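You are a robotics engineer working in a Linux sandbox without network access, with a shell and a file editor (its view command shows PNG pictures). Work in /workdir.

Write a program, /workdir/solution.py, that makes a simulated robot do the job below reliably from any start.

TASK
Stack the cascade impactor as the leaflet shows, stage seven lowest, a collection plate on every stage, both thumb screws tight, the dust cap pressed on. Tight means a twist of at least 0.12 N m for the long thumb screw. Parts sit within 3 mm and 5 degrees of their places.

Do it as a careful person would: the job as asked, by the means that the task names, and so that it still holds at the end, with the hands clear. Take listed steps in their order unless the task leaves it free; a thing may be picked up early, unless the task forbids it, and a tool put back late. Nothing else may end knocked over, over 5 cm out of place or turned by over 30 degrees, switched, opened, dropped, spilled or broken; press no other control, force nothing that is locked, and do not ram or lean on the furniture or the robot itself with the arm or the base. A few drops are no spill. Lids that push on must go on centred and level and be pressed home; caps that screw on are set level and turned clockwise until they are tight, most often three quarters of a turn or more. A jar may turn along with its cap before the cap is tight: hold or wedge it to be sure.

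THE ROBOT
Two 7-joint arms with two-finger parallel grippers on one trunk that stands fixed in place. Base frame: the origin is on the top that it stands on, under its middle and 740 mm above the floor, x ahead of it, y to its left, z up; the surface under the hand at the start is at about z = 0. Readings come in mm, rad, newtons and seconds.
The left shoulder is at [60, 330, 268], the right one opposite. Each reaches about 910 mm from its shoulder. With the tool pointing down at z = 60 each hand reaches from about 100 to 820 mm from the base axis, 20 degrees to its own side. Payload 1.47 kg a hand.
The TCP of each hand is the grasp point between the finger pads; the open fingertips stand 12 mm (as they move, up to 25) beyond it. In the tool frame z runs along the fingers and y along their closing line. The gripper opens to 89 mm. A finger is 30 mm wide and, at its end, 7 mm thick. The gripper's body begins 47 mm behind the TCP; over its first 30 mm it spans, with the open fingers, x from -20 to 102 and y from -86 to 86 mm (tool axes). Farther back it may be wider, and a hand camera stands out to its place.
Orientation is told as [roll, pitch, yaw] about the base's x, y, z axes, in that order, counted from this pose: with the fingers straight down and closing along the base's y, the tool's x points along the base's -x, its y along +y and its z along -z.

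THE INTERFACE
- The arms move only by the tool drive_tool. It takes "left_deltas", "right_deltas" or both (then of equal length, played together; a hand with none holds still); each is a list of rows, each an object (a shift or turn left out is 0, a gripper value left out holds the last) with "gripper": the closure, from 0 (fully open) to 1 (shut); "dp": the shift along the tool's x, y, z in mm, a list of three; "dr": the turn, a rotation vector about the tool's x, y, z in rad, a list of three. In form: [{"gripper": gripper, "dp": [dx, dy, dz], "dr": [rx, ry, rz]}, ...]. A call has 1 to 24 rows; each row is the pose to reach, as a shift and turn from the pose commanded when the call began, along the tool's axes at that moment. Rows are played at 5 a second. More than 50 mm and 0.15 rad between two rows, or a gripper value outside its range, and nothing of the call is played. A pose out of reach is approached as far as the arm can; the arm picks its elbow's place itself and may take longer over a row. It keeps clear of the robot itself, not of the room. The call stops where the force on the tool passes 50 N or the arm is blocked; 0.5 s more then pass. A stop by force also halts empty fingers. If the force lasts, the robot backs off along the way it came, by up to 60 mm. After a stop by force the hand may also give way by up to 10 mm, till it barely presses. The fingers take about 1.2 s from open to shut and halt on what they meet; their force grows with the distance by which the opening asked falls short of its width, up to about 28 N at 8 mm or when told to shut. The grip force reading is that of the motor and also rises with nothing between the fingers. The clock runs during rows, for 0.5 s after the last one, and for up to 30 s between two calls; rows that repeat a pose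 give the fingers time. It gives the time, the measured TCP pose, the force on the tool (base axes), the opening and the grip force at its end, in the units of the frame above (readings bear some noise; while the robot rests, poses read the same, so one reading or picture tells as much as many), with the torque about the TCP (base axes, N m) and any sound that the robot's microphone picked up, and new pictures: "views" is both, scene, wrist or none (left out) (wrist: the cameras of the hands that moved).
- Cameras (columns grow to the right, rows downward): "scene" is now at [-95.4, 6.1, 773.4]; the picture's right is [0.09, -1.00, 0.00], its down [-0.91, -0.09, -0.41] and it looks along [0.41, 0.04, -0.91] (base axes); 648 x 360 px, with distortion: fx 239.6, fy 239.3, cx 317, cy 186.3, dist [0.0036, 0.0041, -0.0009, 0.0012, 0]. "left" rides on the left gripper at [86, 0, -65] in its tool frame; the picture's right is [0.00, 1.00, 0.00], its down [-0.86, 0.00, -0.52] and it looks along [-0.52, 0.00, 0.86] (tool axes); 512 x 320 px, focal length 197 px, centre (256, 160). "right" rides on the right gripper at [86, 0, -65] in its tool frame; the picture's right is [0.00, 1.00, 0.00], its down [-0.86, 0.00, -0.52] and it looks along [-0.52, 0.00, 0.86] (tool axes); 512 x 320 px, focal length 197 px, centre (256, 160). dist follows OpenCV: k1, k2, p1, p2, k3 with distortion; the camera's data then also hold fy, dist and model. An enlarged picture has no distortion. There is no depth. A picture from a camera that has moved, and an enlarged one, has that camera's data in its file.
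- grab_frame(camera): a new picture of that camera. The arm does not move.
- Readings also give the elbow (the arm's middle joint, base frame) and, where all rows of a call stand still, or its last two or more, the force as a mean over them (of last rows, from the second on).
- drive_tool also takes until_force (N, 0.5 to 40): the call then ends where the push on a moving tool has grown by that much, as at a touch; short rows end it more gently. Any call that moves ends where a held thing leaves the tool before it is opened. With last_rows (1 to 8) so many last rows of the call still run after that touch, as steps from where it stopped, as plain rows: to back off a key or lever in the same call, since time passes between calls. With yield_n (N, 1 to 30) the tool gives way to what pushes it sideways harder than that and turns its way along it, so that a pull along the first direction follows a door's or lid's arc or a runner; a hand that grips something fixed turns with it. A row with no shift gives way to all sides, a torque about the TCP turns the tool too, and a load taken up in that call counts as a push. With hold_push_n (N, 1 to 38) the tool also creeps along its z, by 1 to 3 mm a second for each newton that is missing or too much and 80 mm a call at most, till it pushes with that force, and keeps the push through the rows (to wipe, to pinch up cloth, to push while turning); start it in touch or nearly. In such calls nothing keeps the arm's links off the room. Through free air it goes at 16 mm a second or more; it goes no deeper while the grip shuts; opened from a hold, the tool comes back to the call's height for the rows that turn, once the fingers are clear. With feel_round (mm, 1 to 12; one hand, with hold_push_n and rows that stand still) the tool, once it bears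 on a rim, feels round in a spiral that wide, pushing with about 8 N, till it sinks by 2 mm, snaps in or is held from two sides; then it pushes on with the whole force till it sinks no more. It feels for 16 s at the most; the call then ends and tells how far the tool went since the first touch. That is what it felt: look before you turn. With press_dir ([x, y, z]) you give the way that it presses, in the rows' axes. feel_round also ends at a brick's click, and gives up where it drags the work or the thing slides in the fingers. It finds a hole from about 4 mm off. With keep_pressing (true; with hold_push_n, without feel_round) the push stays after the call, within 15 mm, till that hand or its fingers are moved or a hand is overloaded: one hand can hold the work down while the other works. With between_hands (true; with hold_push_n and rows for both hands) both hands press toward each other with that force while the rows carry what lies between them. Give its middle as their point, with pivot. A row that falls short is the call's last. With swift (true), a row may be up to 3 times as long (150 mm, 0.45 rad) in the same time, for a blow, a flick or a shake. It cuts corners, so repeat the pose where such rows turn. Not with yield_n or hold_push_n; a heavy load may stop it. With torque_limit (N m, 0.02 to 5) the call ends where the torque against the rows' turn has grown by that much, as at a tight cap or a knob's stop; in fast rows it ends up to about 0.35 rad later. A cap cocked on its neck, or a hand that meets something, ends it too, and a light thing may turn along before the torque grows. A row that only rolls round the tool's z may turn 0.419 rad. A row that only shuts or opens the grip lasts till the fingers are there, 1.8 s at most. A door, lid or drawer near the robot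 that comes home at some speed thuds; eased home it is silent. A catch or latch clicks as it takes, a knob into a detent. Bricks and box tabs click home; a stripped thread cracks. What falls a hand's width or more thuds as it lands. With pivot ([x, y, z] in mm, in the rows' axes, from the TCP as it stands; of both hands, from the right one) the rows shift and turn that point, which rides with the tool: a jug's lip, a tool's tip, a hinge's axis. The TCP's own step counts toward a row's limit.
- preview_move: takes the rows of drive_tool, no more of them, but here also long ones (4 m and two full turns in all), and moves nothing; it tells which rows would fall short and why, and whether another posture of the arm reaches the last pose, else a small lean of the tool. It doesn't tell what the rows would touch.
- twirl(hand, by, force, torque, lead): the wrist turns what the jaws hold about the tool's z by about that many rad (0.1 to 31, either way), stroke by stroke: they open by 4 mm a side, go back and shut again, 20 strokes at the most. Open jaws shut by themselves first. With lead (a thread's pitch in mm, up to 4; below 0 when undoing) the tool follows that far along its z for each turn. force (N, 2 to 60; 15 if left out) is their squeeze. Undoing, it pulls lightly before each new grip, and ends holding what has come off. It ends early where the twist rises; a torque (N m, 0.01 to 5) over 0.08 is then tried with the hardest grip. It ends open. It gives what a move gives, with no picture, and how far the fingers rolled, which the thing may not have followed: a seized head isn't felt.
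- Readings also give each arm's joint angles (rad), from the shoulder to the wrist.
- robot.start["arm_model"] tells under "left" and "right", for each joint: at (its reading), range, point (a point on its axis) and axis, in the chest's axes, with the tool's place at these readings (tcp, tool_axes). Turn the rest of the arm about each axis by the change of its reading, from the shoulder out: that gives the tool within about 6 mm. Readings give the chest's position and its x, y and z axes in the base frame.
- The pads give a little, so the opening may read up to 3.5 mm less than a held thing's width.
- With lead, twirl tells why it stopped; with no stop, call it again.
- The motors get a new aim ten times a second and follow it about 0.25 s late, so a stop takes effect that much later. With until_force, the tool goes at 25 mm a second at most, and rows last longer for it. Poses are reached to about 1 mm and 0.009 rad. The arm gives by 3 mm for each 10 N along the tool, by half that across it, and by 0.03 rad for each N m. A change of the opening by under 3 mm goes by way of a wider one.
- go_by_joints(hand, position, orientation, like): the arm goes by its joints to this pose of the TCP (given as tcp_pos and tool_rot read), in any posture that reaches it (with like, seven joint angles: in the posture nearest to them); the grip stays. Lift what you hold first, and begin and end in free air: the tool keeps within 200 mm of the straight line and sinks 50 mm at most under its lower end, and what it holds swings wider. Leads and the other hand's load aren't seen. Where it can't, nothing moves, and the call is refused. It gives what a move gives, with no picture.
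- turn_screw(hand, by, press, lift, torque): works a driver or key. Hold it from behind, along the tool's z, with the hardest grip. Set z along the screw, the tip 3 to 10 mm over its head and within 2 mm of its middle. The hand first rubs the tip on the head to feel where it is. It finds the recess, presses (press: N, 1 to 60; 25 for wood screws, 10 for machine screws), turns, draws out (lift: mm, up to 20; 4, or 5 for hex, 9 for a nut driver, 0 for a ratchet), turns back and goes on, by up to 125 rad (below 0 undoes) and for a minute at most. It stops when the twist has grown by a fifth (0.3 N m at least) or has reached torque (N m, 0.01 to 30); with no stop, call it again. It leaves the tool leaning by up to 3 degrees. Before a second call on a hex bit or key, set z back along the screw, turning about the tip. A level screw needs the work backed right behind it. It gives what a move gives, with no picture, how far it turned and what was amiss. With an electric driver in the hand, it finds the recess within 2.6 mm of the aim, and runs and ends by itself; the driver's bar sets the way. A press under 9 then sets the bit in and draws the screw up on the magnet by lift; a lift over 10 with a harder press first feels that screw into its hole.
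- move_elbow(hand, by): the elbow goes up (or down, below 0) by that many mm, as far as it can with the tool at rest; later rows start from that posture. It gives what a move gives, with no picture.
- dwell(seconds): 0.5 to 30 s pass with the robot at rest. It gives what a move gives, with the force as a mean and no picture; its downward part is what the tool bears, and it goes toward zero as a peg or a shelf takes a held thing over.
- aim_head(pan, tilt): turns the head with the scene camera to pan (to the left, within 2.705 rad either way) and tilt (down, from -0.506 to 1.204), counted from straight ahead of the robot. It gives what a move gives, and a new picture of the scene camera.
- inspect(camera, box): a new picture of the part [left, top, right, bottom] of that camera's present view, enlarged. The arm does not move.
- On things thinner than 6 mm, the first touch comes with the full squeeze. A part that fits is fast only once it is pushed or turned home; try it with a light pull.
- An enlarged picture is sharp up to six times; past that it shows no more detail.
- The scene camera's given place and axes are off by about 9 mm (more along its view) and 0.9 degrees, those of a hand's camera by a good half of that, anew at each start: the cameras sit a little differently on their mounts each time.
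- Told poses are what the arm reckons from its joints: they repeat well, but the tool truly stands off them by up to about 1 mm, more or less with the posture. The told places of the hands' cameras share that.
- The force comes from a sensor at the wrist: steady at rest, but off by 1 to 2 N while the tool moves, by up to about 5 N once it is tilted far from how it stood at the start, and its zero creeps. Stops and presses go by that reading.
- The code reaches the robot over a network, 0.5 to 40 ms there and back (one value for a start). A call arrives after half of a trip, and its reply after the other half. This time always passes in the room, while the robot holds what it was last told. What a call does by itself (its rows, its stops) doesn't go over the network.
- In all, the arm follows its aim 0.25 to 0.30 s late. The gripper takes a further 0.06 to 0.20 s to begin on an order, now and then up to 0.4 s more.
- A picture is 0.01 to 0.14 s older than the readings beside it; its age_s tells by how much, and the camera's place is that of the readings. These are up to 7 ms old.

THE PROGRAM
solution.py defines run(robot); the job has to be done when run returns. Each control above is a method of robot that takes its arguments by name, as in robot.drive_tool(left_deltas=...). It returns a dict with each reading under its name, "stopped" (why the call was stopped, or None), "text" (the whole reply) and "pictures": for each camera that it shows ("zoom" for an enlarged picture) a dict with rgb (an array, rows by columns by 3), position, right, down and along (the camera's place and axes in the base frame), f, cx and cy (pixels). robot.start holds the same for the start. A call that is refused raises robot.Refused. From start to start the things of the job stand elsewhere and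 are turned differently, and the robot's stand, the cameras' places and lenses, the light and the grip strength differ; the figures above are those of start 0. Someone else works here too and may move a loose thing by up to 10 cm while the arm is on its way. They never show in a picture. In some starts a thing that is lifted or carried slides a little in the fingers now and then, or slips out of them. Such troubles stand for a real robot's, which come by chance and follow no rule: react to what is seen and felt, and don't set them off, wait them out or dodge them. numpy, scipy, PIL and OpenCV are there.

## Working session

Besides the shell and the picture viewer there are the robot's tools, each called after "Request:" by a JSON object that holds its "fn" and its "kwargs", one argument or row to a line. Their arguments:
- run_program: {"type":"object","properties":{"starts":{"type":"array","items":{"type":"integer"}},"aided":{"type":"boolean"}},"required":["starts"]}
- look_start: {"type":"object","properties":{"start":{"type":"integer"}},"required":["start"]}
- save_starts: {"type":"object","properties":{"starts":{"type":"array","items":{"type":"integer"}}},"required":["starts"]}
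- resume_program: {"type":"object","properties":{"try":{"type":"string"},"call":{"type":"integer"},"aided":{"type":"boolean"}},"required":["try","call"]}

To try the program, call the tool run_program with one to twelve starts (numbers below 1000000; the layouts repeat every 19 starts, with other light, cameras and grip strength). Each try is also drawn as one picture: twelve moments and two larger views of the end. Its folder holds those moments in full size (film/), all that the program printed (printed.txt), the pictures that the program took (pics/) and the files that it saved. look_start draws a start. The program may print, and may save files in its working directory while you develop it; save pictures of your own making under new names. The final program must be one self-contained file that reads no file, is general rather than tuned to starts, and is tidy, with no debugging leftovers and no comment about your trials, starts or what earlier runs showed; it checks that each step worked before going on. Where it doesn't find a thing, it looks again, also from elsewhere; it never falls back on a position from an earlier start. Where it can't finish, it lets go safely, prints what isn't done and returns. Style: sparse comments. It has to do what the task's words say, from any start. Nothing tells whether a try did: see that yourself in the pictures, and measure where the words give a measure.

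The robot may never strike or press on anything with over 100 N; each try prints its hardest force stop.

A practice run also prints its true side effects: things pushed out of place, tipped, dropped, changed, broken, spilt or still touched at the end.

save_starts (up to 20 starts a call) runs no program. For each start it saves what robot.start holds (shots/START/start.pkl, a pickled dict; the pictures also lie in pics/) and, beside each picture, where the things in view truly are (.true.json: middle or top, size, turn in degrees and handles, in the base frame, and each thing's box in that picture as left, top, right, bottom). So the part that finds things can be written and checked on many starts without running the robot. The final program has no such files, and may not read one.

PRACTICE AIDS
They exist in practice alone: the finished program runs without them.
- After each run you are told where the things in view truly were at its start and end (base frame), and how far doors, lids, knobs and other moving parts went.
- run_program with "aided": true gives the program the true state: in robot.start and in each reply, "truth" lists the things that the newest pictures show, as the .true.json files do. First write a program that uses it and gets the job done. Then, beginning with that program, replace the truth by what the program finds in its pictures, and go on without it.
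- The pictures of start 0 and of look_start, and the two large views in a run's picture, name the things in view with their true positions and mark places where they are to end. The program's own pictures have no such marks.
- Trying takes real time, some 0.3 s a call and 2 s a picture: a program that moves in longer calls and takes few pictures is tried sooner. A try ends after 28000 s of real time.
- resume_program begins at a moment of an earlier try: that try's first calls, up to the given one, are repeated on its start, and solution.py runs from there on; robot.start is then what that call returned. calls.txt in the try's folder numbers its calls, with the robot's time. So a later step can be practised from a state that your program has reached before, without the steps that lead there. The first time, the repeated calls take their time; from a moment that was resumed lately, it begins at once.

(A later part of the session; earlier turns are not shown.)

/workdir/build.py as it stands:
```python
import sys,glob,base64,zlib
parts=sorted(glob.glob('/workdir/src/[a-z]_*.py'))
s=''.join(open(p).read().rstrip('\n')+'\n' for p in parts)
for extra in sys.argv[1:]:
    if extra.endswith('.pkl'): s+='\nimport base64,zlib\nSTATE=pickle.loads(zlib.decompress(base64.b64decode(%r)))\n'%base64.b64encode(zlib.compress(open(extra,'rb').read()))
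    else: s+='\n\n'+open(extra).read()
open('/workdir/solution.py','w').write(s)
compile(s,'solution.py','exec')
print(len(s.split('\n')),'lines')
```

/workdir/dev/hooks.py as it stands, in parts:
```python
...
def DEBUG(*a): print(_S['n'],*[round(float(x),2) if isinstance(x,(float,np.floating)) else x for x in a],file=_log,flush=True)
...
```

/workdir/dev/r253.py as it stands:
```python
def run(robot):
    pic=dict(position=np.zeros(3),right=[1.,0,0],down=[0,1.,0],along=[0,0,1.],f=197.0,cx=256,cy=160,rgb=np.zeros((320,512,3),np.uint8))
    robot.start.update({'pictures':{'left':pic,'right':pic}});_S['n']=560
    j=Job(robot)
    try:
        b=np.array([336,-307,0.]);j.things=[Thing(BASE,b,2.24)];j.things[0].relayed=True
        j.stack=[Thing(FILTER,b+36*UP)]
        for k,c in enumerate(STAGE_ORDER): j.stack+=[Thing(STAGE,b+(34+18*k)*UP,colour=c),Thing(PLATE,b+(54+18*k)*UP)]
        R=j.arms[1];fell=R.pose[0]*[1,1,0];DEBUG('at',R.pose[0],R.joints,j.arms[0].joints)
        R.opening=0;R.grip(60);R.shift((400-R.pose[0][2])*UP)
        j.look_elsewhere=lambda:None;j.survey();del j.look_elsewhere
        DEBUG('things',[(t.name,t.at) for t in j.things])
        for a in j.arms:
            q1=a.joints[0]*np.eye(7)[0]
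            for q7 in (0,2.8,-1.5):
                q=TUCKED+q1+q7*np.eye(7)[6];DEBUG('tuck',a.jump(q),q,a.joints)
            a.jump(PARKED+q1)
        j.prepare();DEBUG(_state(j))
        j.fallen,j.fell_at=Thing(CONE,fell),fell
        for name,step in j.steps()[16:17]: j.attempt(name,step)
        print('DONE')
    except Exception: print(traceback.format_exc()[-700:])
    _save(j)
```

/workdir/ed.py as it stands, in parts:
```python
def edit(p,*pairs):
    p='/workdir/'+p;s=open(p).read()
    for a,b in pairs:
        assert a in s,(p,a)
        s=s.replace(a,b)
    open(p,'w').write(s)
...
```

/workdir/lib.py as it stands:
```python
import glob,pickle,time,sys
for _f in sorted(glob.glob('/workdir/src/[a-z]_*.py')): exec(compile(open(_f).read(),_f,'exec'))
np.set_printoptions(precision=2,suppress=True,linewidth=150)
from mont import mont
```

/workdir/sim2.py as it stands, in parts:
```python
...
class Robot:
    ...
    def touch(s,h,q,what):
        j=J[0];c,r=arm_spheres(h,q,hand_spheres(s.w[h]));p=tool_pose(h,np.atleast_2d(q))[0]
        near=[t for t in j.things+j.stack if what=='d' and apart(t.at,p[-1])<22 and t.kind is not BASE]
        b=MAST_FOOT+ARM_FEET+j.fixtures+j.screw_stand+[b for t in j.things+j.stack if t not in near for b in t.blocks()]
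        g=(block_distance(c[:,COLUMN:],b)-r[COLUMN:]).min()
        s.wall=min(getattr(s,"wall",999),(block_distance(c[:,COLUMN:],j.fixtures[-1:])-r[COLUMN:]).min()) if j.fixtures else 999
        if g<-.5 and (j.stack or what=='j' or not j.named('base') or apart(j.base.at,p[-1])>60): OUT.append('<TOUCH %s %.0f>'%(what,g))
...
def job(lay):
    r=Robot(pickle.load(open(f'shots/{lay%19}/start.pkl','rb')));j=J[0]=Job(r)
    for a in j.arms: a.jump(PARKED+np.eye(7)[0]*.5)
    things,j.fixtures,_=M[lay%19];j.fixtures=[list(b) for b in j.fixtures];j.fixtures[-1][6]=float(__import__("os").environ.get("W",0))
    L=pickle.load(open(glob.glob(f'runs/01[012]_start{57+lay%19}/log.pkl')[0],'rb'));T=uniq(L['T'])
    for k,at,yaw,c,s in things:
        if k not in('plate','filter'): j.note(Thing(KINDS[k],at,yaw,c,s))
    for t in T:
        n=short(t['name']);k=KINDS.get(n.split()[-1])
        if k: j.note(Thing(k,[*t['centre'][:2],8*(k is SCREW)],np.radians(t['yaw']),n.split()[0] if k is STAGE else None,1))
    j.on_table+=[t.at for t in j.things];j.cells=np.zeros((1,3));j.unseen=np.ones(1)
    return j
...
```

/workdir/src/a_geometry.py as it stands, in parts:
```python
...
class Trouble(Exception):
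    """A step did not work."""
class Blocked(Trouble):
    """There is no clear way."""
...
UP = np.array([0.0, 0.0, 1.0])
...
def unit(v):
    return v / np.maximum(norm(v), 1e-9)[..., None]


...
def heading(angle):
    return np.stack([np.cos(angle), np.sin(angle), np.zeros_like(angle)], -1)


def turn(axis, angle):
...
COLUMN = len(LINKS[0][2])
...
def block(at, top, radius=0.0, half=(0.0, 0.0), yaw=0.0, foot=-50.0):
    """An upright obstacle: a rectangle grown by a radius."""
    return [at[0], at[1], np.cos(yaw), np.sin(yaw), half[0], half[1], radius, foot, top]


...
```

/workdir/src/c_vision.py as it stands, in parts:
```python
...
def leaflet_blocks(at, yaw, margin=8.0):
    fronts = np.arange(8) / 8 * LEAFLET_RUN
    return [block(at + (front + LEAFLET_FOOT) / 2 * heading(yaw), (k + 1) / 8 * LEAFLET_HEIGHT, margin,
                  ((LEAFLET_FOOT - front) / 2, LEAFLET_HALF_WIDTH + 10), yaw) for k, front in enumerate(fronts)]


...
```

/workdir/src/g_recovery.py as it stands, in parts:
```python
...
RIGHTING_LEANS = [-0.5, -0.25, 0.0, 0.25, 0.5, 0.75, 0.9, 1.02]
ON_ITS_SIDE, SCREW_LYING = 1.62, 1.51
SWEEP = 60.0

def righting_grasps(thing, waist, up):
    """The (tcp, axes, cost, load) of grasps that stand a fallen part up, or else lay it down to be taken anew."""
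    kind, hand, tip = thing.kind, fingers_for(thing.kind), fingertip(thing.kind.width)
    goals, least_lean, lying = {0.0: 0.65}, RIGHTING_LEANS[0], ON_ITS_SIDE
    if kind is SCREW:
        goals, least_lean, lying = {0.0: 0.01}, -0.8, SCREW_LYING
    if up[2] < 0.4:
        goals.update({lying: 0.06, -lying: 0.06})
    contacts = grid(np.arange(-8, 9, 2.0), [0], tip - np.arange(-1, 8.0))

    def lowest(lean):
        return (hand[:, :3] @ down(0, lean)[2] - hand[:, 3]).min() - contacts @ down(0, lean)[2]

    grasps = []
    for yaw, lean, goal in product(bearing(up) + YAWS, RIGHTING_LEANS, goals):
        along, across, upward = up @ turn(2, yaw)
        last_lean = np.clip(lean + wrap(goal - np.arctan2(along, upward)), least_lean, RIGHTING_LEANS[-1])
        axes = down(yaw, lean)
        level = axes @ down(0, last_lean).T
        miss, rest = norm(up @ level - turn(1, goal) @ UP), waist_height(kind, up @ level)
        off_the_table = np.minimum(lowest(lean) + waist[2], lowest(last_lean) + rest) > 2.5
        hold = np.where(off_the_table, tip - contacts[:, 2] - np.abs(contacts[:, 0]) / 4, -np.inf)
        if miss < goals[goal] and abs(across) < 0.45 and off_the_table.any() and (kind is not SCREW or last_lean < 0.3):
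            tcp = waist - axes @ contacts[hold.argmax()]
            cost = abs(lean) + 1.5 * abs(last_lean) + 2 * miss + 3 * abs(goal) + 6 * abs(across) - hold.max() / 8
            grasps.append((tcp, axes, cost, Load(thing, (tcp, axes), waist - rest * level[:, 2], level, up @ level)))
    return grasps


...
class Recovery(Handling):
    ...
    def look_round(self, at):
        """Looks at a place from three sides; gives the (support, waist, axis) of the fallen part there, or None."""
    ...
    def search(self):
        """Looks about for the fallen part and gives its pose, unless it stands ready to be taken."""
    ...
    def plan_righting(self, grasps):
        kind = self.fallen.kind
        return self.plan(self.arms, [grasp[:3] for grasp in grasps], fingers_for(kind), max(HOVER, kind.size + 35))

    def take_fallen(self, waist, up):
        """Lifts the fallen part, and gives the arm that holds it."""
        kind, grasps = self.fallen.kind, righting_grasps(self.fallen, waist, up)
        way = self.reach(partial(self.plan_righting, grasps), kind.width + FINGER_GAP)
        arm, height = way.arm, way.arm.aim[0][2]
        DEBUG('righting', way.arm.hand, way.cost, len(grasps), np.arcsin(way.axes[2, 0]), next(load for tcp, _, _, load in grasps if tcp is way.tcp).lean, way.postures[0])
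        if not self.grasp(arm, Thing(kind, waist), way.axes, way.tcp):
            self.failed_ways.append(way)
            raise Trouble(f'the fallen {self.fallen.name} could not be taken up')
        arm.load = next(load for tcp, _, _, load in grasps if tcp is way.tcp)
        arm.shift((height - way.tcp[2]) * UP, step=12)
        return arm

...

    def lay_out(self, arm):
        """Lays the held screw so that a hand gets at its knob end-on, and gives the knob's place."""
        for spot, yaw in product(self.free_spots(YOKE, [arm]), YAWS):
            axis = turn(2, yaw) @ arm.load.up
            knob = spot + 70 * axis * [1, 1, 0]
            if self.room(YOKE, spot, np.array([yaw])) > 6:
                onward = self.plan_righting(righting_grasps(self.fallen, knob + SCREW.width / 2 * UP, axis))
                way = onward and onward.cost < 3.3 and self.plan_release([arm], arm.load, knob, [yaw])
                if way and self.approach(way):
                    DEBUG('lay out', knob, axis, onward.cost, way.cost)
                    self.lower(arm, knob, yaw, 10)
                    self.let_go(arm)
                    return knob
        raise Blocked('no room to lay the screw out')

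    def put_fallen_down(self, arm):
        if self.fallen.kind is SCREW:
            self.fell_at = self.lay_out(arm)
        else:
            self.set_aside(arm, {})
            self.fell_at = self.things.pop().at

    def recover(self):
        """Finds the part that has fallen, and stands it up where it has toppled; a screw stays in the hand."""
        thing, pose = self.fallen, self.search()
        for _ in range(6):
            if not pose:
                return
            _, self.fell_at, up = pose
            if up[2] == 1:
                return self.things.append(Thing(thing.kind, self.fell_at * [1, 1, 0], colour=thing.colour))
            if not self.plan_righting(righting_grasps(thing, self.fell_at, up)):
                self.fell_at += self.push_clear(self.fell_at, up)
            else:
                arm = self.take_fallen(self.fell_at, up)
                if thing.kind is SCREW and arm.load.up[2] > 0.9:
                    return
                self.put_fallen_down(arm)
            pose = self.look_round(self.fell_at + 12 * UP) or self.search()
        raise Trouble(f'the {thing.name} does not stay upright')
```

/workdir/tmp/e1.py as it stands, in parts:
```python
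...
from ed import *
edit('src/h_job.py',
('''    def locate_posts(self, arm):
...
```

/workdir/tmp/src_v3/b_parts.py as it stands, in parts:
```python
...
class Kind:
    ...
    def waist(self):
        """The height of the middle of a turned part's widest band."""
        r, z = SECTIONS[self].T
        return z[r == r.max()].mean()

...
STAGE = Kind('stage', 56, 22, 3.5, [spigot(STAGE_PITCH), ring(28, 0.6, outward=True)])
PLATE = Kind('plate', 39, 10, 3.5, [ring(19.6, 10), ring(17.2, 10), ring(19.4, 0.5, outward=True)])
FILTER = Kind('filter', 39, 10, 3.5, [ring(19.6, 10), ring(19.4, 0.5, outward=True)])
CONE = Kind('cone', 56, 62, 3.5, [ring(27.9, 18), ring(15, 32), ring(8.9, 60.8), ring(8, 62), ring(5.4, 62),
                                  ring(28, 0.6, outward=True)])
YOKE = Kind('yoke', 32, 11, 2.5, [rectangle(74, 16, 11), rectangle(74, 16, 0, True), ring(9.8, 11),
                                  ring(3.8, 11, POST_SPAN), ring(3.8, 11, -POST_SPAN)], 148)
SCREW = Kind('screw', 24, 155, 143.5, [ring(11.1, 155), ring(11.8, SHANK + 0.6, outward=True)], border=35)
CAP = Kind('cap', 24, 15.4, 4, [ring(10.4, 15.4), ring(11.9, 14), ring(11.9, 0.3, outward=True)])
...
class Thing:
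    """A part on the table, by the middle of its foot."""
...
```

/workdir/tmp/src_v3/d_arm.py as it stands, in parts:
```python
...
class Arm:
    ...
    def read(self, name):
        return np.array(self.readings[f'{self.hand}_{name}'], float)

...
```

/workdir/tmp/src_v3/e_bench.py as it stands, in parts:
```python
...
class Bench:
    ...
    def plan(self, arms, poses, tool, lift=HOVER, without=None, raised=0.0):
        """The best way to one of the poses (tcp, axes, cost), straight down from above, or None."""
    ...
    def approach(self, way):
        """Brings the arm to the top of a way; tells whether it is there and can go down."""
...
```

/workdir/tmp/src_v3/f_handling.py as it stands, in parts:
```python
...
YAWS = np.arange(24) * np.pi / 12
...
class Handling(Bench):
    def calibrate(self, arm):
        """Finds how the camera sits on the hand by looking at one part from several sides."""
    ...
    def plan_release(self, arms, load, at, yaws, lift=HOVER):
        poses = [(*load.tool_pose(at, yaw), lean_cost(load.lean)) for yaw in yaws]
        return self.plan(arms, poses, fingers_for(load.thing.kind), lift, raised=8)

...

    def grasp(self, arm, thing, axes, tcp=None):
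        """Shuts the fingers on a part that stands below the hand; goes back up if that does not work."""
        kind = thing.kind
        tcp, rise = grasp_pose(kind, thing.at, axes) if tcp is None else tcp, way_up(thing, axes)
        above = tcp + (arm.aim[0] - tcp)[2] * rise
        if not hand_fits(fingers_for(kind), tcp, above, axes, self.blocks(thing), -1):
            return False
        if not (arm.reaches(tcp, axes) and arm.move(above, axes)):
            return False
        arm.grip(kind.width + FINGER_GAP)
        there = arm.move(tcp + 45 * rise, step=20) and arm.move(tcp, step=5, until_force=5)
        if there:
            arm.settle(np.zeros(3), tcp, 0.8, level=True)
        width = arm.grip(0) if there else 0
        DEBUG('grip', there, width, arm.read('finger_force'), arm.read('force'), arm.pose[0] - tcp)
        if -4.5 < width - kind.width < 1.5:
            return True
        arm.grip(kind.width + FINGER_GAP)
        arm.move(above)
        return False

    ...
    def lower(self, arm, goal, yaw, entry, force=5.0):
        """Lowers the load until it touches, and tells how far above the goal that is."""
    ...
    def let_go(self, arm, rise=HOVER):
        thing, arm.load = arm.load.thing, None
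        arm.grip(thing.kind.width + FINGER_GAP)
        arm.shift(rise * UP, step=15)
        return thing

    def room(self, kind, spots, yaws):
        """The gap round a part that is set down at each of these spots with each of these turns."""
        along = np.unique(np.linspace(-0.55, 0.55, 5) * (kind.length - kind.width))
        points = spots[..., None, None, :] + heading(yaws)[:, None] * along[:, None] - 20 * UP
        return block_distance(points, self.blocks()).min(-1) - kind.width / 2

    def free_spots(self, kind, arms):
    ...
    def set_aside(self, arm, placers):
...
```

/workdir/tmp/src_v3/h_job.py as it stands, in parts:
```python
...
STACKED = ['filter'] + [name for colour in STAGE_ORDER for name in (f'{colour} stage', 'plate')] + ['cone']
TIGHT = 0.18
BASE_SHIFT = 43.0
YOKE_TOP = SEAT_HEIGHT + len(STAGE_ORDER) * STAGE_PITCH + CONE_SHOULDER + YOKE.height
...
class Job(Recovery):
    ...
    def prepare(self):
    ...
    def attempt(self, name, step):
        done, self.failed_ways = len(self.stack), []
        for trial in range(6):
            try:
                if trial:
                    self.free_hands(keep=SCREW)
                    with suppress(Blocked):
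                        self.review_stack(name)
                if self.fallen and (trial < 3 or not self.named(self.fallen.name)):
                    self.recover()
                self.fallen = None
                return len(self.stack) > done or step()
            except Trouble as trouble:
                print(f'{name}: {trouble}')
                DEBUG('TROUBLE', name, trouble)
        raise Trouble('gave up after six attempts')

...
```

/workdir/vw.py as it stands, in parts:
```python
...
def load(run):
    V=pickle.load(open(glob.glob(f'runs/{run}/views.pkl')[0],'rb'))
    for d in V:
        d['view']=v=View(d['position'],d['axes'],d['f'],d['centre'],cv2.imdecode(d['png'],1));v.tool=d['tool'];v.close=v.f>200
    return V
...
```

```bash
cd /workdir; cut -c1-260 runs/046_start253/debug.txt | head -70; ls runs/046_start253
```

```text
560 at [ 339.7 -302.5  298.4] [ 0.12 -0.7  -0.02  2.44 -0.    1.39  0.09] [ 1.14 -0.45  0.03  1.29  0.02  2.29 -0.02]
576 things [('base', array([ 336., -307.,    0.])), ('cap', array([ 750.29, -618.53,    0.  ])), ('screw', array([ 628.86, -650.46,    8.  ])), ('screw', array([ 593.8 , -712.13,    8.  ])), ('yoke', array([ 508.52, -239.14,    0.  ]))]
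577 tuck True [ 1.12 -0.5   0.    1.25  0.    2.65  0.  ] [ 1.07 -0.5   0.02  1.25  0.    2.65 -0.03]
578 tuck True [ 1.12 -0.5   0.    1.25  0.    2.65  2.8 ] [ 1.01 -0.5   0.04  1.25  0.    2.65  2.72]
579 tuck True [ 1.12 -0.5   0.    1.25  0.    2.65 -1.5 ] [ 1.12 -0.5  -0.    1.25  0.    2.65 -1.49]
581 tuck True [ 0.1  -0.5   0.    1.25  0.    2.65  0.  ] [ 0.1  -0.5   0.    1.25  0.    2.65 -0.  ]
582 tuck True [ 0.1  -0.5   0.    1.25  0.    2.65  2.8 ] [-0.   -0.5   0.04  1.25  0.01  2.65  2.73]
583 tuck True [ 0.1  -0.5   0.    1.25  0.    2.65 -1.5 ] [ 0.14 -0.5  -0.01  1.25 -0.    2.65 -1.48]
584 STATE
615 calib right screw 6 [-0.88  4.12 -3.34] [7.64 0.15 0.51] [ 549.44 -666.08  162.98] [ 0.1  -1.34  0.66 -0.07  0.52 -1.44 -0.04 -0.06  0.75 -0.39  0.43 -1.42 -0.03  0.85  2.28  0.44 -0.83 -0.16]
618 route 60 1 84 3
621 route 60 1 86 3
624 poses (0.1, 107) (0.08, 81) (0.07, 98) (0.06, 112) (0.06, 26) (0.06, 80) (0.06, 16) (0.06, 14)
624 round [ 424.28 -334.17   18.67] 3 [0.1] [ 393.71 -348.31   31.39] [-0.6   0.74 -0.3 ] [True, True, True]
630 poses (0.11, 107) (0.11, 87) (0.11, 104) (0.07, 72) (0.06, 80) (0.06, 103) (0.05, 81) (0.04, 74)
630 round [ 369.83 -770.77   18.67] 3 [0.11] [ 387.99 -776.54   20.27] [ 0.68  0.67 -0.29] [True, True, True]
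632 route 60 4 80 3
635 route 60 1 82 3
638 poses (0.1, 19) (0.1, 15) (0.09, 5) (0.08, 12) (0.08, 114) (0.08, 29) (0.07, 19) (0.07, 99)
638 round [ 367.02 -346.22   25.  ] 3 [0.1] [ 362.68 -339.81   25.89] [ 0.21 -0.27  0.94] [False, True, True]
639 route 60 160 28 4
686 route 60 15 67 3
693 route 500 402 411 8
719 TROUBLE cone the cone is nowhere to be seen
723 review [ 336. -307.  160.] [ 336.25 -307.3   158.5 ] 2.24 -4.03 0.38
724 on top None
737 poses (0.35, 113) (0.18, 68) (0.11, 74) (0.11, 77) (0.08, 36) (0.08, 24) (0.08, 36) (0.08, 31)
737 round [ 277.32 -197.42   18.67] 3 [0.35] [ 283.49 -209.1    27.46] [ 0.89  0.24 -0.39] [True, True, True]
740 push right 200 -6.83 [-51.96  30.     0.  ] [ 327.23 -227.34   76.29] -0.25 [ 0.35 -0.18  0.1   2.7  -0.16  0.84 -0.47] [ True] [37.49]
742 pushed [-30.86  18.32   0.  ] [1.1 0.  5.2]
756 poses (0.36, 113) (0.35, 113) (0.18, 67) (0.16, 71) (0.1, 77) (0.09, 99) (0.09, 132) (0.08, 14)
756 round [ 272.03 -189.27   18.67] 3 [0.36] [ 258.28 -199.4    27.59] [ 0.88  0.26 -0.4 ] [True, True, True]
756 TROUBLE cone nothing to calibrate the left camera on
760 review [ 336. -307.  160.] [ 336.04 -306.9   158.5 ] 2.24 -4.03 0.37
761 on top None
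762 route 500 36 180 5
779 poses (0.3, 113) (0.27, 114) (0.11, 82) (0.11, 76) (0.1, 97) (0.1, 115) (0.08, 20) (0.08, 9)
779 round [ 288.18 -188.07   18.67] 3 [0.3] [ 258.48 -199.55   27.11] [ 0.88  0.27 -0.4 ] [True, True, True]
779 TROUBLE cone nothing to calibrate the left camera on
783 review [ 336. -307.  160.] [ 335.98 -307.11  158.5 ] 2.24 -4.03 0.39
784 on top None
799 poses (0.31, 113) (0.13, 75) (0.11, 64) (0.09, 118) (0.09, 79) (0.08, 48) (0.08, 128) (0.08, 22)
799 round [ 255.77 -167.9    18.67] 3 [0.31] [ 258.38 -199.16   27.49] [ 0.88  0.26 -0.4 ] [True, True, True]
799 TROUBLE cone nothing to calibrate the left camera on
803 review [ 336. -307.  160.] [ 336.09 -307.02  158.5 ] 2.24 -4.03 0.4
804 on top None
819 poses (0.32, 113) (0.17, 66) (0.12, 74) (0.09, 130) (0.09, 80) (0.09, 129) (0.08, 35) (0.08, 29)
819 round [ 257.53 -170.46   18.67] 3 [0.32] [ 258.29 -199.33   27.44] [ 0.88  0.26 -0.39] [True, True, True]
819 TROUBLE cone nothing to calibrate the left camera on
823 review [ 336. -307.  160.] [ 336.17 -307.08  158.5 ] 2.24 -4.03 0.36
824 on top None
839 poses (0.31, 113) (0.16, 67) (0.13, 74) (0.1, 78) (0.1, 131) (0.09, 121) (0.08, 37) (0.08, 12)
839 round [ 258.21 -171.55   18.67] 3 [0.31] [ 258.32 -199.54   26.83] [ 0.88  0.27 -0.4 ] [True, True, True]
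839 TROUBLE cone nothing to calibrate the left camera on
calls.txt
debug.txt
film
film.png
pics
printed.txt
solution.py
state584.pkl
views.pkl
```

```bash
cd /workdir; export OMP_NUM_THREADS=1; python3 - <<'EOF'
s=open('sim2.py').read()
s=s.replace('j.fixtures[-1][6]=float(__import__("os").environ.get("W",0))','j.fixtures[-1][6]=20;b=j.fixtures[0];yw=np.arctan2(b[3],b[2]);at=np.r_[b[:2],0]-95*heading(yw);j.true_leaf=[block(at+(f*140+190)/2*heading(yw),f*264+1,0,((190-f*140)/2,210),yw) for f in np.linspace(0,1,40)];j.leaflet=(at+float(__import__("os").environ.get("W",0))*unit(at),yw);j.fixtures[:-1]=leaflet_blocks(*j.leaflet)')
s=s.replace('j.fixtures[-1:])-r[COLUMN:]).min()) if j.fixtures','j.true_leaf)-r[COLUMN:]).min()) if j.fixtures')
open('sim3.py','w').write(s)
EOF
time W=35 python3 sim3.py | cut -c1-24 | tr '\n' '|'
```

```text
0 wall 19 35s 569 153 pl|1 wall 53 42s 578 153 pl|2 wall 21 28s 532 149 fi|3 wall 100 31s 553 149 b|4 wall 24 36s 562 153 fi|5 wall 9 34s 544 145 blu|6 wall 34 25s 540 153 ye|7 wall 43 27s 539 149 bl|9 wall 37 33s 567 157 bl|8 wall 50 61s 662 176 su|10 wall 27 39s 525 145 p|11 wall 22 29s 533 149 f|14 wall 56 29s 542 153 f|12 wall 24 43s 528 145 p|16 wall 46 28s 522 145 p|15 wall 61 34s 562 153 f|18 wall 35 29s 544 153 b|17 wall 24 45s 634 172 s|
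real	5m23.337s
user	9m47.310s
sys	0m1.190s
```

```bash
cd /workdir; python3 - <<'EOF'
s=open('dev/r253.py').read()
a=s.index("        for a in j.arms:\n            q1");b=s.index("        j.prepare()")
s=s[:a]+"        m=Thing(STAGE,b+142*UP,colour='red');j.things.append(m);j.calibrate(j.arms[0]);j.things.remove(m)\n"+s[b:]
open('dev/r253.py','w').write(s)
EOF
python3 build.py dev/hooks.py dev/r253.py
```

```text
2490 lines
```

Request:
{"fn": "resume_program", "kwargs": {
  "try": "045_start253",
  "call": 560
}}

```text
start 253: the program ran to its end; ended at 700 s after 16 calls; force stops 0; side effects: none; picture: runs/047_start253/film.png
truly, at the start (base frame, mm): impactor base middle [338.0, -305.0, 38.0], turned -51.0 degrees; backup filter middle [677.0, -371.0, 5.0], turned -177.0 degrees; black jet stage middle [199.0, -87.0, 11.0], turned -45.0 degrees; collection plate middle [426.0, -72.0, 5.0], turned -39.0 degrees; purple jet stage middle [200.0, -187.0, 11.0], turned 53.0 degrees; collection plate middle [480.0, -391.0, 5.0], turned 148.0 degrees; blue jet stage middle [185.0, 74.0, 11.0], turned -20.0 degrees; collection plate middle [463.0, -470.0, 5.0], turned 116.0 degrees; green jet stage middle [371.0, -124.0, 11.0], turned -153.0 degrees; collection plate middle [250.0, -472.0, 5.0], turned -98.0 degrees; yellow jet stage middle [0.0, -144.0, 11.0], turned 117.0 degrees; collection plate middle [556.0, -353.0, 5.0], turned -66.0 degrees; orange jet stage middle [106.0, -34.0, 11.0], turned -106.0 degrees; collection plate middle [672.0, -491.0, 5.0], turned 19.0 degrees; red jet stage middle [198.0, -376.0, 11.0], turned -88.0 degrees; collection plate middle [340.0, -514.0, 5.0], turned 172.0 degrees
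truly, at the end (base frame, mm): impactor base middle [338.0, -305.0, 38.0], turned -51.0 degrees; black jet stage middle [336.0, -307.0, 45.0], turned -105.0 degrees; purple jet stage middle [336.0, -307.0, 63.0], turned 53.0 degrees; blue jet stage middle [336.0, -307.0, 81.0], turned -109.0 degrees; green jet stage middle [336.0, -307.0, 99.0], turned 178.0 degrees; yellow jet stage middle [336.0, -307.0, 117.0], turned 42.0 degrees; orange jet stage middle [336.0, -307.0, 135.0], turned 179.0 degrees; collection plate middle [337.0, -307.0, 167.0], turned 64.0 degrees; red jet stage middle [336.0, -307.0, 153.0], turned -76.0 degrees; inlet cone middle [303.0, -203.0, 20.0], turned -11.0 degrees; clamp yoke middle [485.0, -215.0, 6.0], turned 90.0 degrees; long thumb screw middle [549.0, -668.0, 86.0], turned -31.0 degrees; long thumb screw middle [584.0, -609.0, 86.0], turned -31.0 degrees; dust cap middle [707.0, -581.0, 8.0], turned 160.0 degrees
Traceback (most recent call last):
  File "solution.py", line 2483, in run
    m=Thing(STAGE,b+142*UP,colour='red');j.things.append(m);j.calibrate(j.arms[0]);j.things.remove(m)
                                                            ~~~~~~~~~~~^^^^^^^^^^^
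  File "solution.py", line 1419, in calibrate
    raise Blocked(f'nothing to calibrate the {arm.hand} camera on')
<run_path>.Blocked: nothing to calibrate the left camera on

cpu 9
```

```bash
cd /workdir; python3 - <<'EOF'
s=open('dev/r253.py').read()
a=s.index("        m=Thing(STAGE");b=s.index("        j.prepare()")
s=s[:a]+"        j.plan=lambda arms,*a,**k:Bench.plan(j,[x for x in arms if x is R],*a,**k)\n"+s[b:]
open('dev/r253.py','w').write(s)
EOF
python3 build.py dev/hooks.py dev/r253.py
```

```text
2490 lines
```

Request:
{"fn": "resume_program", "kwargs": {
  "try": "045_start253",
  "call": 560
}}

```text
start 253: the program ran to its end; ended at 1537 s after 431 calls; force stops 0; side effects: none; picture: runs/048_start253/film.png
truly, at the start (base frame, mm): impactor base middle [338.0, -305.0, 38.0], turned -51.0 degrees; backup filter middle [677.0, -371.0, 5.0], turned -177.0 degrees; black jet stage middle [199.0, -87.0, 11.0], turned -45.0 degrees; collection plate middle [426.0, -72.0, 5.0], turned -39.0 degrees; purple jet stage middle [200.0, -187.0, 11.0], turned 53.0 degrees; collection plate middle [480.0, -391.0, 5.0], turned 148.0 degrees; blue jet stage middle [185.0, 74.0, 11.0], turned -20.0 degrees; collection plate middle [463.0, -470.0, 5.0], turned 116.0 degrees; green jet stage middle [371.0, -124.0, 11.0], turned -153.0 degrees; collection plate middle [250.0, -472.0, 5.0], turned -98.0 degrees; yellow jet stage middle [0.0, -144.0, 11.0], turned 117.0 degrees; collection plate middle [556.0, -353.0, 5.0], turned -66.0 degrees; orange jet stage middle [106.0, -34.0, 11.0], turned -106.0 degrees; collection plate middle [672.0, -491.0, 5.0], turned 19.0 degrees; red jet stage middle [198.0, -376.0, 11.0], turned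 -88.0 degrees; collection plate middle [340.0, -514.0, 5.0], turned 172.0 degrees
truly, at the end (base frame, mm): impactor base middle [338.0, -305.0, 38.0], turned -51.0 degrees; black jet stage middle [336.0, -307.0, 45.0], turned -105.0 degrees; purple jet stage middle [336.0, -307.0, 63.0], turned 53.0 degrees; blue jet stage middle [336.0, -307.0, 81.0], turned -109.0 degrees; green jet stage middle [336.0, -307.0, 99.0], turned 178.0 degrees; yellow jet stage middle [336.0, -307.0, 117.0], turned 42.0 degrees; orange jet stage middle [336.0, -307.0, 135.0], turned 179.0 degrees; red jet stage middle [336.0, -307.0, 153.0], turned -76.0 degrees; inlet cone middle [301.0, -171.0, 20.0], turned -129.0 degrees; clamp yoke middle [485.0, -215.0, 6.0], turned 90.0 degrees; long thumb screw middle [549.0, -668.0, 86.0], turned -31.0 degrees; long thumb screw middle [584.0, -609.0, 86.0], turned -31.0 degrees; leaflet middle [641.0, -63.0, 133.0], turned -49.0 degrees
cone: the cone is nowhere to be seen
cone: the fallen cone could not be taken up
cone: the fallen cone could not be taken up
cone: the fallen cone could not be taken up
cone: the fallen cone could not be taken up
cone: the cone has slipped out
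Traceback (most recent call last):
  File "solution.py", line 2486, in run
    for name,step in j.steps()[16:17]: j.attempt(name,step)
                                       ~~~~~~~~~^^^^^^^^^^^
  File "solution.py", line 2382, in attempt
    raise Trouble('gave up after six attempts')
<run_path>.Trouble: gave up after six attempts

cpu 365
```

```bash
cd /workdir; grep -v "route\|poses\|on top\|review" runs/048_start253/debug.txt | cut -c1-230
```

```text
560 at [ 339.7 -302.5  298.4] [ 0.12 -0.7  -0.02  2.44 -0.    1.39  0.09] [ 1.14 -0.45  0.03  1.29  0.02  2.29 -0.02]
576 things [('base', array([ 336., -307.,    0.])), ('cap', array([ 750.29, -618.53,    0.  ])), ('screw', array([ 628.86, -650.46,    8.  ])), ('screw', array([ 593.8 , -712.13,    8.  ])), ('yoke', array([ 508.64, -239.13,    0.
576 STATE
606 calib right screw 6 [-0.28  4.21 -3.7 ] [ 7.32 -1.93  0.52] [ 549.44 -666.16  162.97] [ 1.24 -0.17  0.11  0.36  0.03 -1.8  -0.5  -0.39  0.83 -1.02 -0.86 -0.17 -0.41  0.36  0.96  0.45  1.48 -0.2 ]
614 round [ 426.74 -337.83   18.67] 3 [0.1] [ 395.44 -346.95   32.22] [-0.6   0.75 -0.28] [True, True, True]
620 round [ 370.6  -772.86   18.67] 3 [0.12] [ 366.98 -799.2    20.12] [-0.69 -0.68 -0.25] [True, True, True]
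628 round [ 304.98 -267.78   25.  ] 3 [0.13] [ 283.37 -256.53   36.41] [ 0.62 -0.77 -0.13] [True, True, True]
636 round [ 367.02 -346.22   25.  ] 3 [0.12] [ 387.58 -327.85   33.32] [-0.73 -0.59 -0.34] [True, True, True]
658 FAILED WAY right [-193.26  173.68  168.67] [ 2.91  0.65 -1.1   1.71  0.62  1.18  1.9 ] 4.38
666 round [-178.77  169.8    18.67] 3 [0.11] [-194.28  186.6    40.73] [-0.69  0.69 -0.23] [True, True, True]
673 REFUSED right go_by_joints refused: it found no way there; nothing moved [ 2.78  0.67 -0.76  1.45  0.47  1.21  1.96] [ 2.87  0.47 -0.87  1.78  0.41  1.08  1.85]
673 FAILED WAY right [-229.41  140.57  168.67] [ 2.87  0.47 -0.87  1.78  0.41  1.08  1.85] 3.58
676 REFUSED right go_by_joints refused: it found no way there; nothing moved [ 2.83  0.23 -0.4   1.45  0.08  1.83  0.3 ] [ 3.    0.6  -1.13  1.78  0.6   1.15 -2.25]
679 REFUSED right go_by_joints refused: it found no way there; nothing moved [ 2.93 -0.6   0.04  1.9   0.02  1.84 -2.28] [ 3.    0.6  -1.13  1.78  0.6   1.15 -2.25]
679 FAILED WAY right [-203.81  151.17  168.67] [ 3.    0.6  -1.13  1.78  0.6   1.15 -2.25] 6.75
681 FAILED WAY right [-201.42  148.07  258.67] [ 1.05  1.09  1.76  1.57 -1.08  1.74 -0.95] 6.82
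683 FAILED WAY right [-199.41  140.57  168.67] [ 0.98  1.08  1.59  1.78 -1.09  1.49 -0.4 ] 7.51
685 FAILED WAY right [-201.42  133.07  258.67] [ 1.04  1.14  1.83  1.63 -1.12  1.78  0.15] 8.74
687 FAILED WAY right [-203.81  151.17  168.67] [ 1.03  1.26  1.7   1.71 -1.25  1.65 -1.15] 9.05
693 round [-243.7  -195.53   18.67] 3 [0.12] [-238.32 -198.97   21.56] [-0.67 -0.67 -0.34] [True, True, True]
764 TROUBLE cone the cone is nowhere to be seen
782 round [ 278.02 -198.63   18.67] 3 [0.33] [ 283.82 -208.79   27.88] [ 0.89  0.24 -0.39] [True, True, True]
785 push right 200 -6.87 [-51.96  30.     0.  ] [ 327.56 -227.03   76.71] -0.25 [ 0.35 -0.18  0.11  2.7  -0.16  0.84 -0.47] [ True] [37.65]
787 pushed [-30.76  18.14   0.  ] [ 1.  -0.6  2.9]
795 round [ 253.06 -190.65   39.88] 3 [0.36] [ 251.63 -189.82   27.91] [ 0.91  0.15 -0.39] [True, True, True]
798 righting right 4.62 20 -0.5 1.02 [0.53 0.04 0.04 2.61 0.08 0.99 0.08]
803 grip True 58.1 27.4 [-0.2 -0.4  0.9] [0.1  0.41 0.36]
805 TROUBLE cone the fallen cone could not be taken up
823 round [ 240.02 -155.38   18.67] 3 [0.27] [ 251.76 -189.86   27.4 ] [ 0.91  0.15 -0.4 ] [True, True, True]
827 righting right 5.58 20 1.02 -0.5 [-0.48  0.97  1.06  2.11 -0.47  1.64 -2.49]
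832 grip True 58.1 28.0 [-0.3 -0.2  0.9] [ 0.3  -0.09  0.25]
834 TROUBLE cone the fallen cone could not be taken up
854 round [ 307.18 -180.63   18.67] 3 [0.07] [ 281.2  -200.9    28.37] [ 0.17 -0.97  0.15] [False, False, False]
860 round [ 266.22 -215.46   18.67] 3 [0.27] [ 252.5  -190.27   28.41] [ 0.91  0.15 -0.4 ] [True, True, True]
863 righting right 5.87 20 -0.5 1.02 [-0.74  0.15  1.29  2.61 -0.08  0.99  0.22]
868 grip True 58.1 27.7 [-0.2 -0.2  0.9] [0.32 0.47 0.16]
870 TROUBLE cone the fallen cone could not be taken up
888 round [ 303.86 -183.43   18.67] 3 [0.09] [ 291.38 -219.93   32.46] [-0.63  0.77 -0.09] [True, False, False]
894 round [ 266.55 -216.53   18.67] 3 [0.29] [ 252.34 -190.53   28.35] [ 0.9   0.16 -0.4 ] [True, True, True]
897 righting right 6.28 20 -0.5 1.02 [ 1.92 -0.23 -1.54  2.68  0.02  0.91  0.51]
902 grip True 58.1 27.6 [-0.4 -0.1  0.8] [-0.12 -0.04 -0.28]
904 TROUBLE cone the fallen cone could not be taken up
922 round [ 305.93 -179.6    18.67] 3 [0.08] [ 288.9  -185.37   30.97] [-0.93 -0.16  0.32] [True, True, True]
928 round [ 268.84 -207.98   18.67] 3 [0.31] [ 252.7  -190.52   28.01] [ 0.91  0.15 -0.39] [True, True, True]
931 righting right 6.63 20 0.0 -0.35 [ 0.74 -0.39 -0.16  3.06 -0.13  0.48 -2.6 ]
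936 grip True 54.7 27.6 [ 0.  -0.2  0.5] [ 0.3  -0.08 -0.42]
944    * drive_tool right stopped in row 11 (right hand): the force on the tool changed by as much as was asked; the commanded pose now lies on the row's line, as far along as the tool got
944 aside [ 256. -110.    0.] -1.13 1.07
953 round [ 256. -110.   12.] 3 [0.27] [ 244.07 -122.82   27.76] [-0.65 -0.65 -0.4 ] [True, True, True]
956 righting right 4.83 20 0.0 -0.36 [ 0.83 -0.23  0.02  2.93  0.01  0.44  0.05]
961 grip True 54.7 27.7 [ 0.  -0.1  0.8] [ 0.33 -0.08 -0.17]
970    * drive_tool right stopped in row 11 (right hand): the force on the tool changed by as much as was asked; the commanded pose now lies on the row's line, as far along as the tool got
970 aside [ 244. -110.    0.] -1.9 1.07
979 round [ 244. -110.   12.] 3 [0.25] [ 232.26 -122.07   27.74] [-0.66 -0.64 -0.39] [True, True, True]
982 righting right 4.83 20 0.0 -0.36 [ 0.87 -0.26  0.01  2.95  0.01  0.45  0.1 ]
987 grip True 54.7 26.9 [-0.1 -0.2  1.1] [0.34 0.17 0.24]
988 DROPPED drive_tool right the cone has slipped out [ 232.7 -122.   157. ]
988 TROUBLE cone the cone has slipped out
```

```bash
cd /workdir; export OMP_NUM_THREADS=1; python3 - <<'EOF'
from ed import *
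edit('src/f_handling.py',
 ("    def grasp(self, arm, thing, axes, tcp=None):","    def grasp(self, arm, thing, axes, tcp=None, wider=1.5):"),
 ("        if -4.5 < width - kind.width < 1.5:","        if -4.5 < width - kind.width < wider:"))
edit('src/g_recovery.py',
 ("ON_ITS_SIDE, SCREW_LYING = 1.62, 1.51\n","LYING_TILTS = {STAGE: 1.62, PLATE: 1.62, FILTER: 1.62, CAP: 1.62, CONE: 1.98, SCREW: 1.51}\n"),
 ("    goals, least_lean, lying = {0.0: 0.65}, RIGHTING_LEANS[0], ON_ITS_SIDE\n    if kind is SCREW:\n        goals, least_lean, lying = {0.0: 0.01}, -0.8, SCREW_LYING\n    if up[2] < 0.4:\n        goals.update({lying: 0.06, -lying: 0.06})\n",
  "    goals, least_lean = ({0.0: 0.01}, -0.8) if kind is SCREW else ({0.0: 0.65}, RIGHTING_LEANS[0])\n    if up[2] < 0.4:\n        goals.update({LYING_TILTS[kind]: 0.06, -LYING_TILTS[kind]: 0.06})\n"),
 ("Thing(kind, waist), way.axes, way.tcp):","Thing(kind, waist), way.axes, way.tcp, wider=4.5):"))
s=open('src/g_recovery.py').read()
a=s.index("    def lay_out(self, arm):");b=s.index("    def recover(self):")
s=s[:a]+'''    def lay_out(self, arm):
        """Lays the held part so that a hand can stand it up from there, and gives the place of its waist."""
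        kind = self.fallen.kind
        shape, offset = (YOKE, 70) if kind is SCREW else (kind, 0)
        for spot, yaw in product(self.free_spots(shape, [arm]), YAWS):
            axis = turn(2, yaw) @ arm.load.up
            at = spot + offset * axis * [1, 1, 0]
            if self.room(shape, spot, np.array([yaw])) > 6:
                onward = self.plan_righting(righting_grasps(self.fallen, at + kind.width / 2 * UP, axis))
                way = onward and onward.cost < 3.3 and self.plan_release([arm], arm.load, at, [yaw])
                if way and self.approach(way):
                    DEBUG('lay out', at, axis, onward.cost, way.cost)
                    self.lower(arm, at, yaw, 10)
                    self.let_go(arm)
                    return at
        raise Blocked(f'no room to lay the {self.fallen.name} out')

    def put_fallen_down(self, arm):
        if self.fallen.kind is SCREW:
            self.fell_at = self.lay_out(arm)
        elif arm.load.up[2] < 0.4:
            with suppress(Blocked):
                self.fell_at = self.lay_out(arm)
        if arm.load:
            self.set_aside(arm, {})
            self.fell_at = self.things.pop().at

'''+s[b:]
open('src/g_recovery.py','w').write(s)
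edit('src/h_job.py',
 ("        for trial in range(6):","        for trial in range(ATTEMPTS):"),
 ("raise Trouble('gave up after six attempts')","raise Trouble(f'gave up after {ATTEMPTS} attempts')"),
 ("TIGHT = 0.18\n","ATTEMPTS = 8\nTIGHT = 0.18\n"))
s=open('dev/r253.py').read()
s=s.replace("        j.fallen,j.fell_at=","        first=[np.array([280,-200,18.])];j.search=lambda:j.look_round(first.pop()) if first else Job.search(j)\n        j.fallen,j.fell_at=")
open('dev/r253.py','w').write(s)
EOF
grep -h "righting" runs/03*/debug.txt runs/04*/debug.txt | cut -c1-50 | awk '{print $4,$6,$7}' | tr '\n' '|'; python3 build.py dev/hooks.py dev/r253.py
```

```text
3.24 0.09 -0.25|7.81 7.21 -0.5|2.63 1.54 0.5|7.78 7.21 -0.5|8.32 6.88 1.02|2.29 1.97 0.0|7.44 6.82 -0.5|2.57 1.88 0.0|6.99 6.38 -0.5|2.52 1.82 -0.5|7.46 6.38 -0.5|1.92 1.18 -0.5|7.49 6.99 -0.5|7.57 7.21 -0.5|1.98 1.25 0.25|1.94 1.23 0.0|2.11 1.22 0.25|2.63 1.23 0.0|3.46 1.27 0.25|4.61 1.23 0.25|7.09 6.38 -0.5|2.48 1.82 -0.5|7.05 6.38 -0.5|2.19 1.17 -0.25|6.62 5.95 -0.5|2.2 1.18 -0.25|8.58 6.88 1.02|2.46 1.91 0.0|1.63 -0.11 0.0|6.92 6.38 -0.5|1.86 1.18 0.5|6.61 5.95 -0.5|2.23 1.2 -0.25|1.47 0.5 0.0|8.29 6.88 1.02|2.29 1.89 0.0|2.33 1.95 0.0|7.61 7.21 -0.5|1.89 1.53 0.5|7.64 7.21 -0.5|7.09 6.38 -0.5|2.47 1.84 -0.5|6.92 6.38 -0.5|1.61 1.18 0.75|6.61 5.95 -0.5|2.14 1.19 0.0|7.57 7.21 -0.5|2.23 1.53 -0.25|7.62 7.21 -0.5|8.29 6.88 1.02|2.26 1.94 0.0|1.39 -0.11 0.0|1.16 -0.35 0.5|7.59 7.21 -0.5|2.13 1.53 -0.25|7.62 7.21 -0.5|7.48 6.38 -0.5|1.68 1.17 0.75|6.66 5.95 -0.5|2.02 1.22 0.5|3.06 0.34 -0.5|1.79 -0.11 -0.25|6.93 6.38 -0.5|2.49 1.81 -0.5|7.58 7.21 -0.5|2.42 1.52 -0.25|7.57 7.21 -0.5|2.14 1.53 -0.25|1.94 0.5 0.0|7.17 6.38 -0.5|2.13 1.18 -0.25|7.15 5.95 -0.5|2.09 1.22 -0.25|1.46 -0.11 0.0|8.29 6.88 1.02|2.27 1.93 0.0|8.19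 6.82 -0.5|2.36 1.88 0.0|2.55 1.0 -0.5|2.69 0.99 -0.5|3.39 1.05 -0.5|3.37 1.07 -0.5|4.29 1.06 -0.5|4.38 1.06 -0.5|8.33 6.88 1.02|2.25 1.89 0.0|1.17 -0.11 -0.5|6.92 6.38 -0.5|2.55 1.75 -0.5|2.09 0.6 0.0|2.59 0.75 -0.75|8.4 1.02 -0.5|2.33 0.0 1.02|8.51 1.02 -0.5|2.7 0.5 -0.5|3.19 0.75 -0.79|8.52 1.02 -0.5|2.54 0.0 1.02|2.72 0.75 -0.78|4.46 0.0 -0.0|2.38 0.75 -0.79|8.38 1.02 -0.5|2.33 -0.25 1.02|5.97 0.0 -0.01|2.12 0.75 -0.77|4.17 0.0 0.0|2.42 0.75 -0.78|8.37 1.02 -0.5|2.61 0.0 1.02|2.05 0.75 -0.64|4.06 0.0 0.02|2.72 0.75 -0.78|8.37 1.02 -0.5|2.54 0.0 1.02|4.0 0.0 0.02|2.52 0.75 -0.78|3.18 0.75 -0.75|8.39 1.02 -0.5|2.42 0.0 1.02|8.26 1.02 -0.5|2.46 0.0 1.02|2.38 0.9 -0.68|6.1 0.25 0.23|2.26 0.75 -0.78|8.38 1.02 -0.5|2.35 0.0 1.02|4.36 0.0 -0.03|2.61 0.75 -0.78|2.21 0.9 -0.62|8.41 1.02 -0.5|2.31 0.0 1.02|2.41 0.75 -0.76|1.83 0.9 -0.62|2.29 0.9 -0.64|2.07 0.9 -0.61|2.83 1.02 -0.55|2.35 0.9 -0.63|2.31 0.75 -0.74|3.22 0.75 -0.77|2.07 0.9 -0.61|2.07 0.9 -0.61|3.14 0.75 -0.78|4.99 0.0 0.07|2.94 0.75 -0.78|7.53 -0.5 1.02|1.95 -0.25 1.02|2.22 0.75 -0.78|6.48 -0.5 -0.52|2.09 0.75 -0.77|1.89 0.9 -0.56|2.54 0.9 -0.68|8.28 1.02 -0.5|2.44 0.0 1.02|2.36 0.75 -0.77|5.63 -0.25 -0.26|2.12 0.75 -0.76|2.22 0.75 -0.77|8.3 1.02 -0.5|2.42 0.0 1.02|2.41 0.9 -0.64|4.58 0.0 0.01|2.44 0.75 -0.78|2.45 0.0 1.02|2.14 0.9 -0.61|7.08 -0.25 -0.27|2.24 0.9 -0.62|8.36 1.02 -0.5|2.31 0.5 -0.5|2.2 0.9 -0.62|8.27 1.02 -0.5|2.53 0.0 1.02|2.1 0.9 -0.63|2.91 0.75 -0.76|2.12 0.9 -0.62|8.35 1.02 -0.5|3.12 0.0 1.02|4.08 0.0 0.01|2.44 0.75 -0.76|2.5 0.75 -0.71|2.29 0.5 -0.5|3.35 0.9 -0.5|3.09 -0.5 1.02|6.54 -0.5 1.02|1.9 -0.25 1.02|6.54 -0.5 1.02|1.66 0.75 -0.5|4.62 -0.5 1.02|5.58 1.02 -0.5|5.87 -0.5 1.02|6.28 -0.5 1.02|6.63 0.0 -0.35|4.83 0.0 -0.36|4.83 0.0 -0.36|2495 lines
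```

Request:
{"fn": "resume_program", "kwargs": {
  "try": "045_start253",
  "call": 560
}}

```text
start 253: the program ran to its end; ended at 977 s after 186 calls; force stops 0; side effects: none; picture: runs/049_start253/film.png
truly, at the start (base frame, mm): impactor base middle [338.0, -305.0, 38.0], turned -51.0 degrees; backup filter middle [677.0, -371.0, 5.0], turned -177.0 degrees; black jet stage middle [199.0, -87.0, 11.0], turned -45.0 degrees; collection plate middle [426.0, -72.0, 5.0], turned -39.0 degrees; purple jet stage middle [200.0, -187.0, 11.0], turned 53.0 degrees; collection plate middle [480.0, -391.0, 5.0], turned 148.0 degrees; blue jet stage middle [185.0, 74.0, 11.0], turned -20.0 degrees; collection plate middle [463.0, -470.0, 5.0], turned 116.0 degrees; green jet stage middle [371.0, -124.0, 11.0], turned -153.0 degrees; collection plate middle [250.0, -472.0, 5.0], turned -98.0 degrees; yellow jet stage middle [0.0, -144.0, 11.0], turned 117.0 degrees; collection plate middle [556.0, -353.0, 5.0], turned -66.0 degrees; orange jet stage middle [106.0, -34.0, 11.0], turned -106.0 degrees; collection plate middle [672.0, -491.0, 5.0], turned 19.0 degrees; red jet stage middle [198.0, -376.0, 11.0], turned -88.0 degrees; collection plate middle [340.0, -514.0, 5.0], turned 172.0 degrees
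truly, at the end (base frame, mm): impactor base middle [338.0, -305.0, 38.0], turned -51.0 degrees; black jet stage middle [336.0, -307.0, 45.0], turned -105.0 degrees; purple jet stage middle [336.0, -307.0, 63.0], turned 53.0 degrees; blue jet stage middle [336.0, -307.0, 81.0], turned -109.0 degrees; green jet stage middle [336.0, -307.0, 99.0], turned 178.0 degrees; yellow jet stage middle [336.0, -307.0, 117.0], turned 42.0 degrees; orange jet stage middle [337.0, -307.0, 135.0], turned 179.0 degrees; red jet stage middle [337.0, -307.0, 153.0], turned -76.0 degrees; inlet cone middle [337.0, -307.0, 191.0], turned -45.0 degrees; clamp yoke middle [485.0, -215.0, 6.0], turned 90.0 degrees; long thumb screw middle [549.0, -668.0, 86.0], turned -31.0 degrees; long thumb screw middle [584.0, -609.0, 86.0], turned -31.0 degrees; leaflet middle [641.0, -63.0, 133.0], turned -49.0 degrees
cone: the cone is nowhere to be seen
DONE
cpu 107
```

```bash
cd /workdir; grep -v "route\|poses\|on top" runs/049_start253/debug.txt | cut -c1-200 | tail -n +5
```

```text
649 TROUBLE cone the cone is nowhere to be seen
676 calib right screw 6 [-1.38  4.53 -3.04] [8.91 2.26 1.65] [ 549.3  -666.1   162.99] [-0.2  -1.94  0.26 -0.21  0.44 -2.14  0.26  1.83  1.01 -0.48  0.01 -1.02 -0.   -0.21  1.17  0.73 -0.19  0.18]
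684 round [ 276.9  -197.99   18.67] 3 [0.34] [ 283.58 -208.85   27.8 ] [ 0.89  0.24 -0.39] [True, True, True]
687 push right 200 -6.87 [-51.96  30.     0.  ] [ 327.32 -227.09   76.62] -0.25 [ 0.35 -0.18  0.11  2.7  -0.16  0.84 -0.47] [ True] [37.69]
689 pushed [-30.79  18.11   0.  ] [ 0.6 -0.1  4.4]
697 round [ 252.79 -190.74   39.8 ] 3 [0.34] [ 257.06 -200.26   27.67] [ 0.89  0.23 -0.39] [True, True, True]
700 righting right 5.59 25 -0.5 1.02 [ 0.63  0.04 -0.06  2.61  0.03  0.99  0.03]
705 grip True 58.1 27.1 [-0.4 -0.4  0.9] [0.23 0.13 0.2 ]
714    * drive_tool right stopped in row 9 (right hand): the force on the tool changed by as much as was asked; the commanded pose now lies on the row's line, as far along as the tool got
714 aside [ 268. -110.    0.] 0.79 2.57
724 round [ 268. -110.   12.] 3 [0.45] [ 265.51 -105.32    8.47] [-0.  0.  1.] [True, True, True]
729 seen cone right [ 265.51 -105.32    0.  ] ('cone', array([ 265.25, -105.68,   -1.79]), 0.51) cost 0.31 [ 0.84 -0.07 -0.01  2.84 -0.    0.37  0.05]
734 grip True 55.9 27.0 [-0.2 -0.1  0.6] [ 0.05  0.26 -0.31]
737 over right 0.0 cost 0.82 [ 0.11 -0.66 -0.03  2.72 -0.02  1.08  0.1 ]
738 load [-0.17  0.   24.8 ] [-1.69 -0.13 27.02] 0.36 [-1.58 -0.11 27.28] 0.01 0.38
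739 locate [ 336. -307.  160.] [-0.16 -0.12 -1.5 ] 0.0 0.33
743    * drive_tool right stopped in row 15 (right hand): the force on the tool changed by as much as was asked; the commanded pose now lies on the row's line, as far along as the tool got
743 placed cone gap -0.52 [-0.5 -0.3  0.9] [ 0.37  0.32 -0.52] drift [-0.16 -0.12]
746 locate [ 335.84 -307.12  158.5 ] [ 0.76  0.31 -0.68] 0.0 0.6
```

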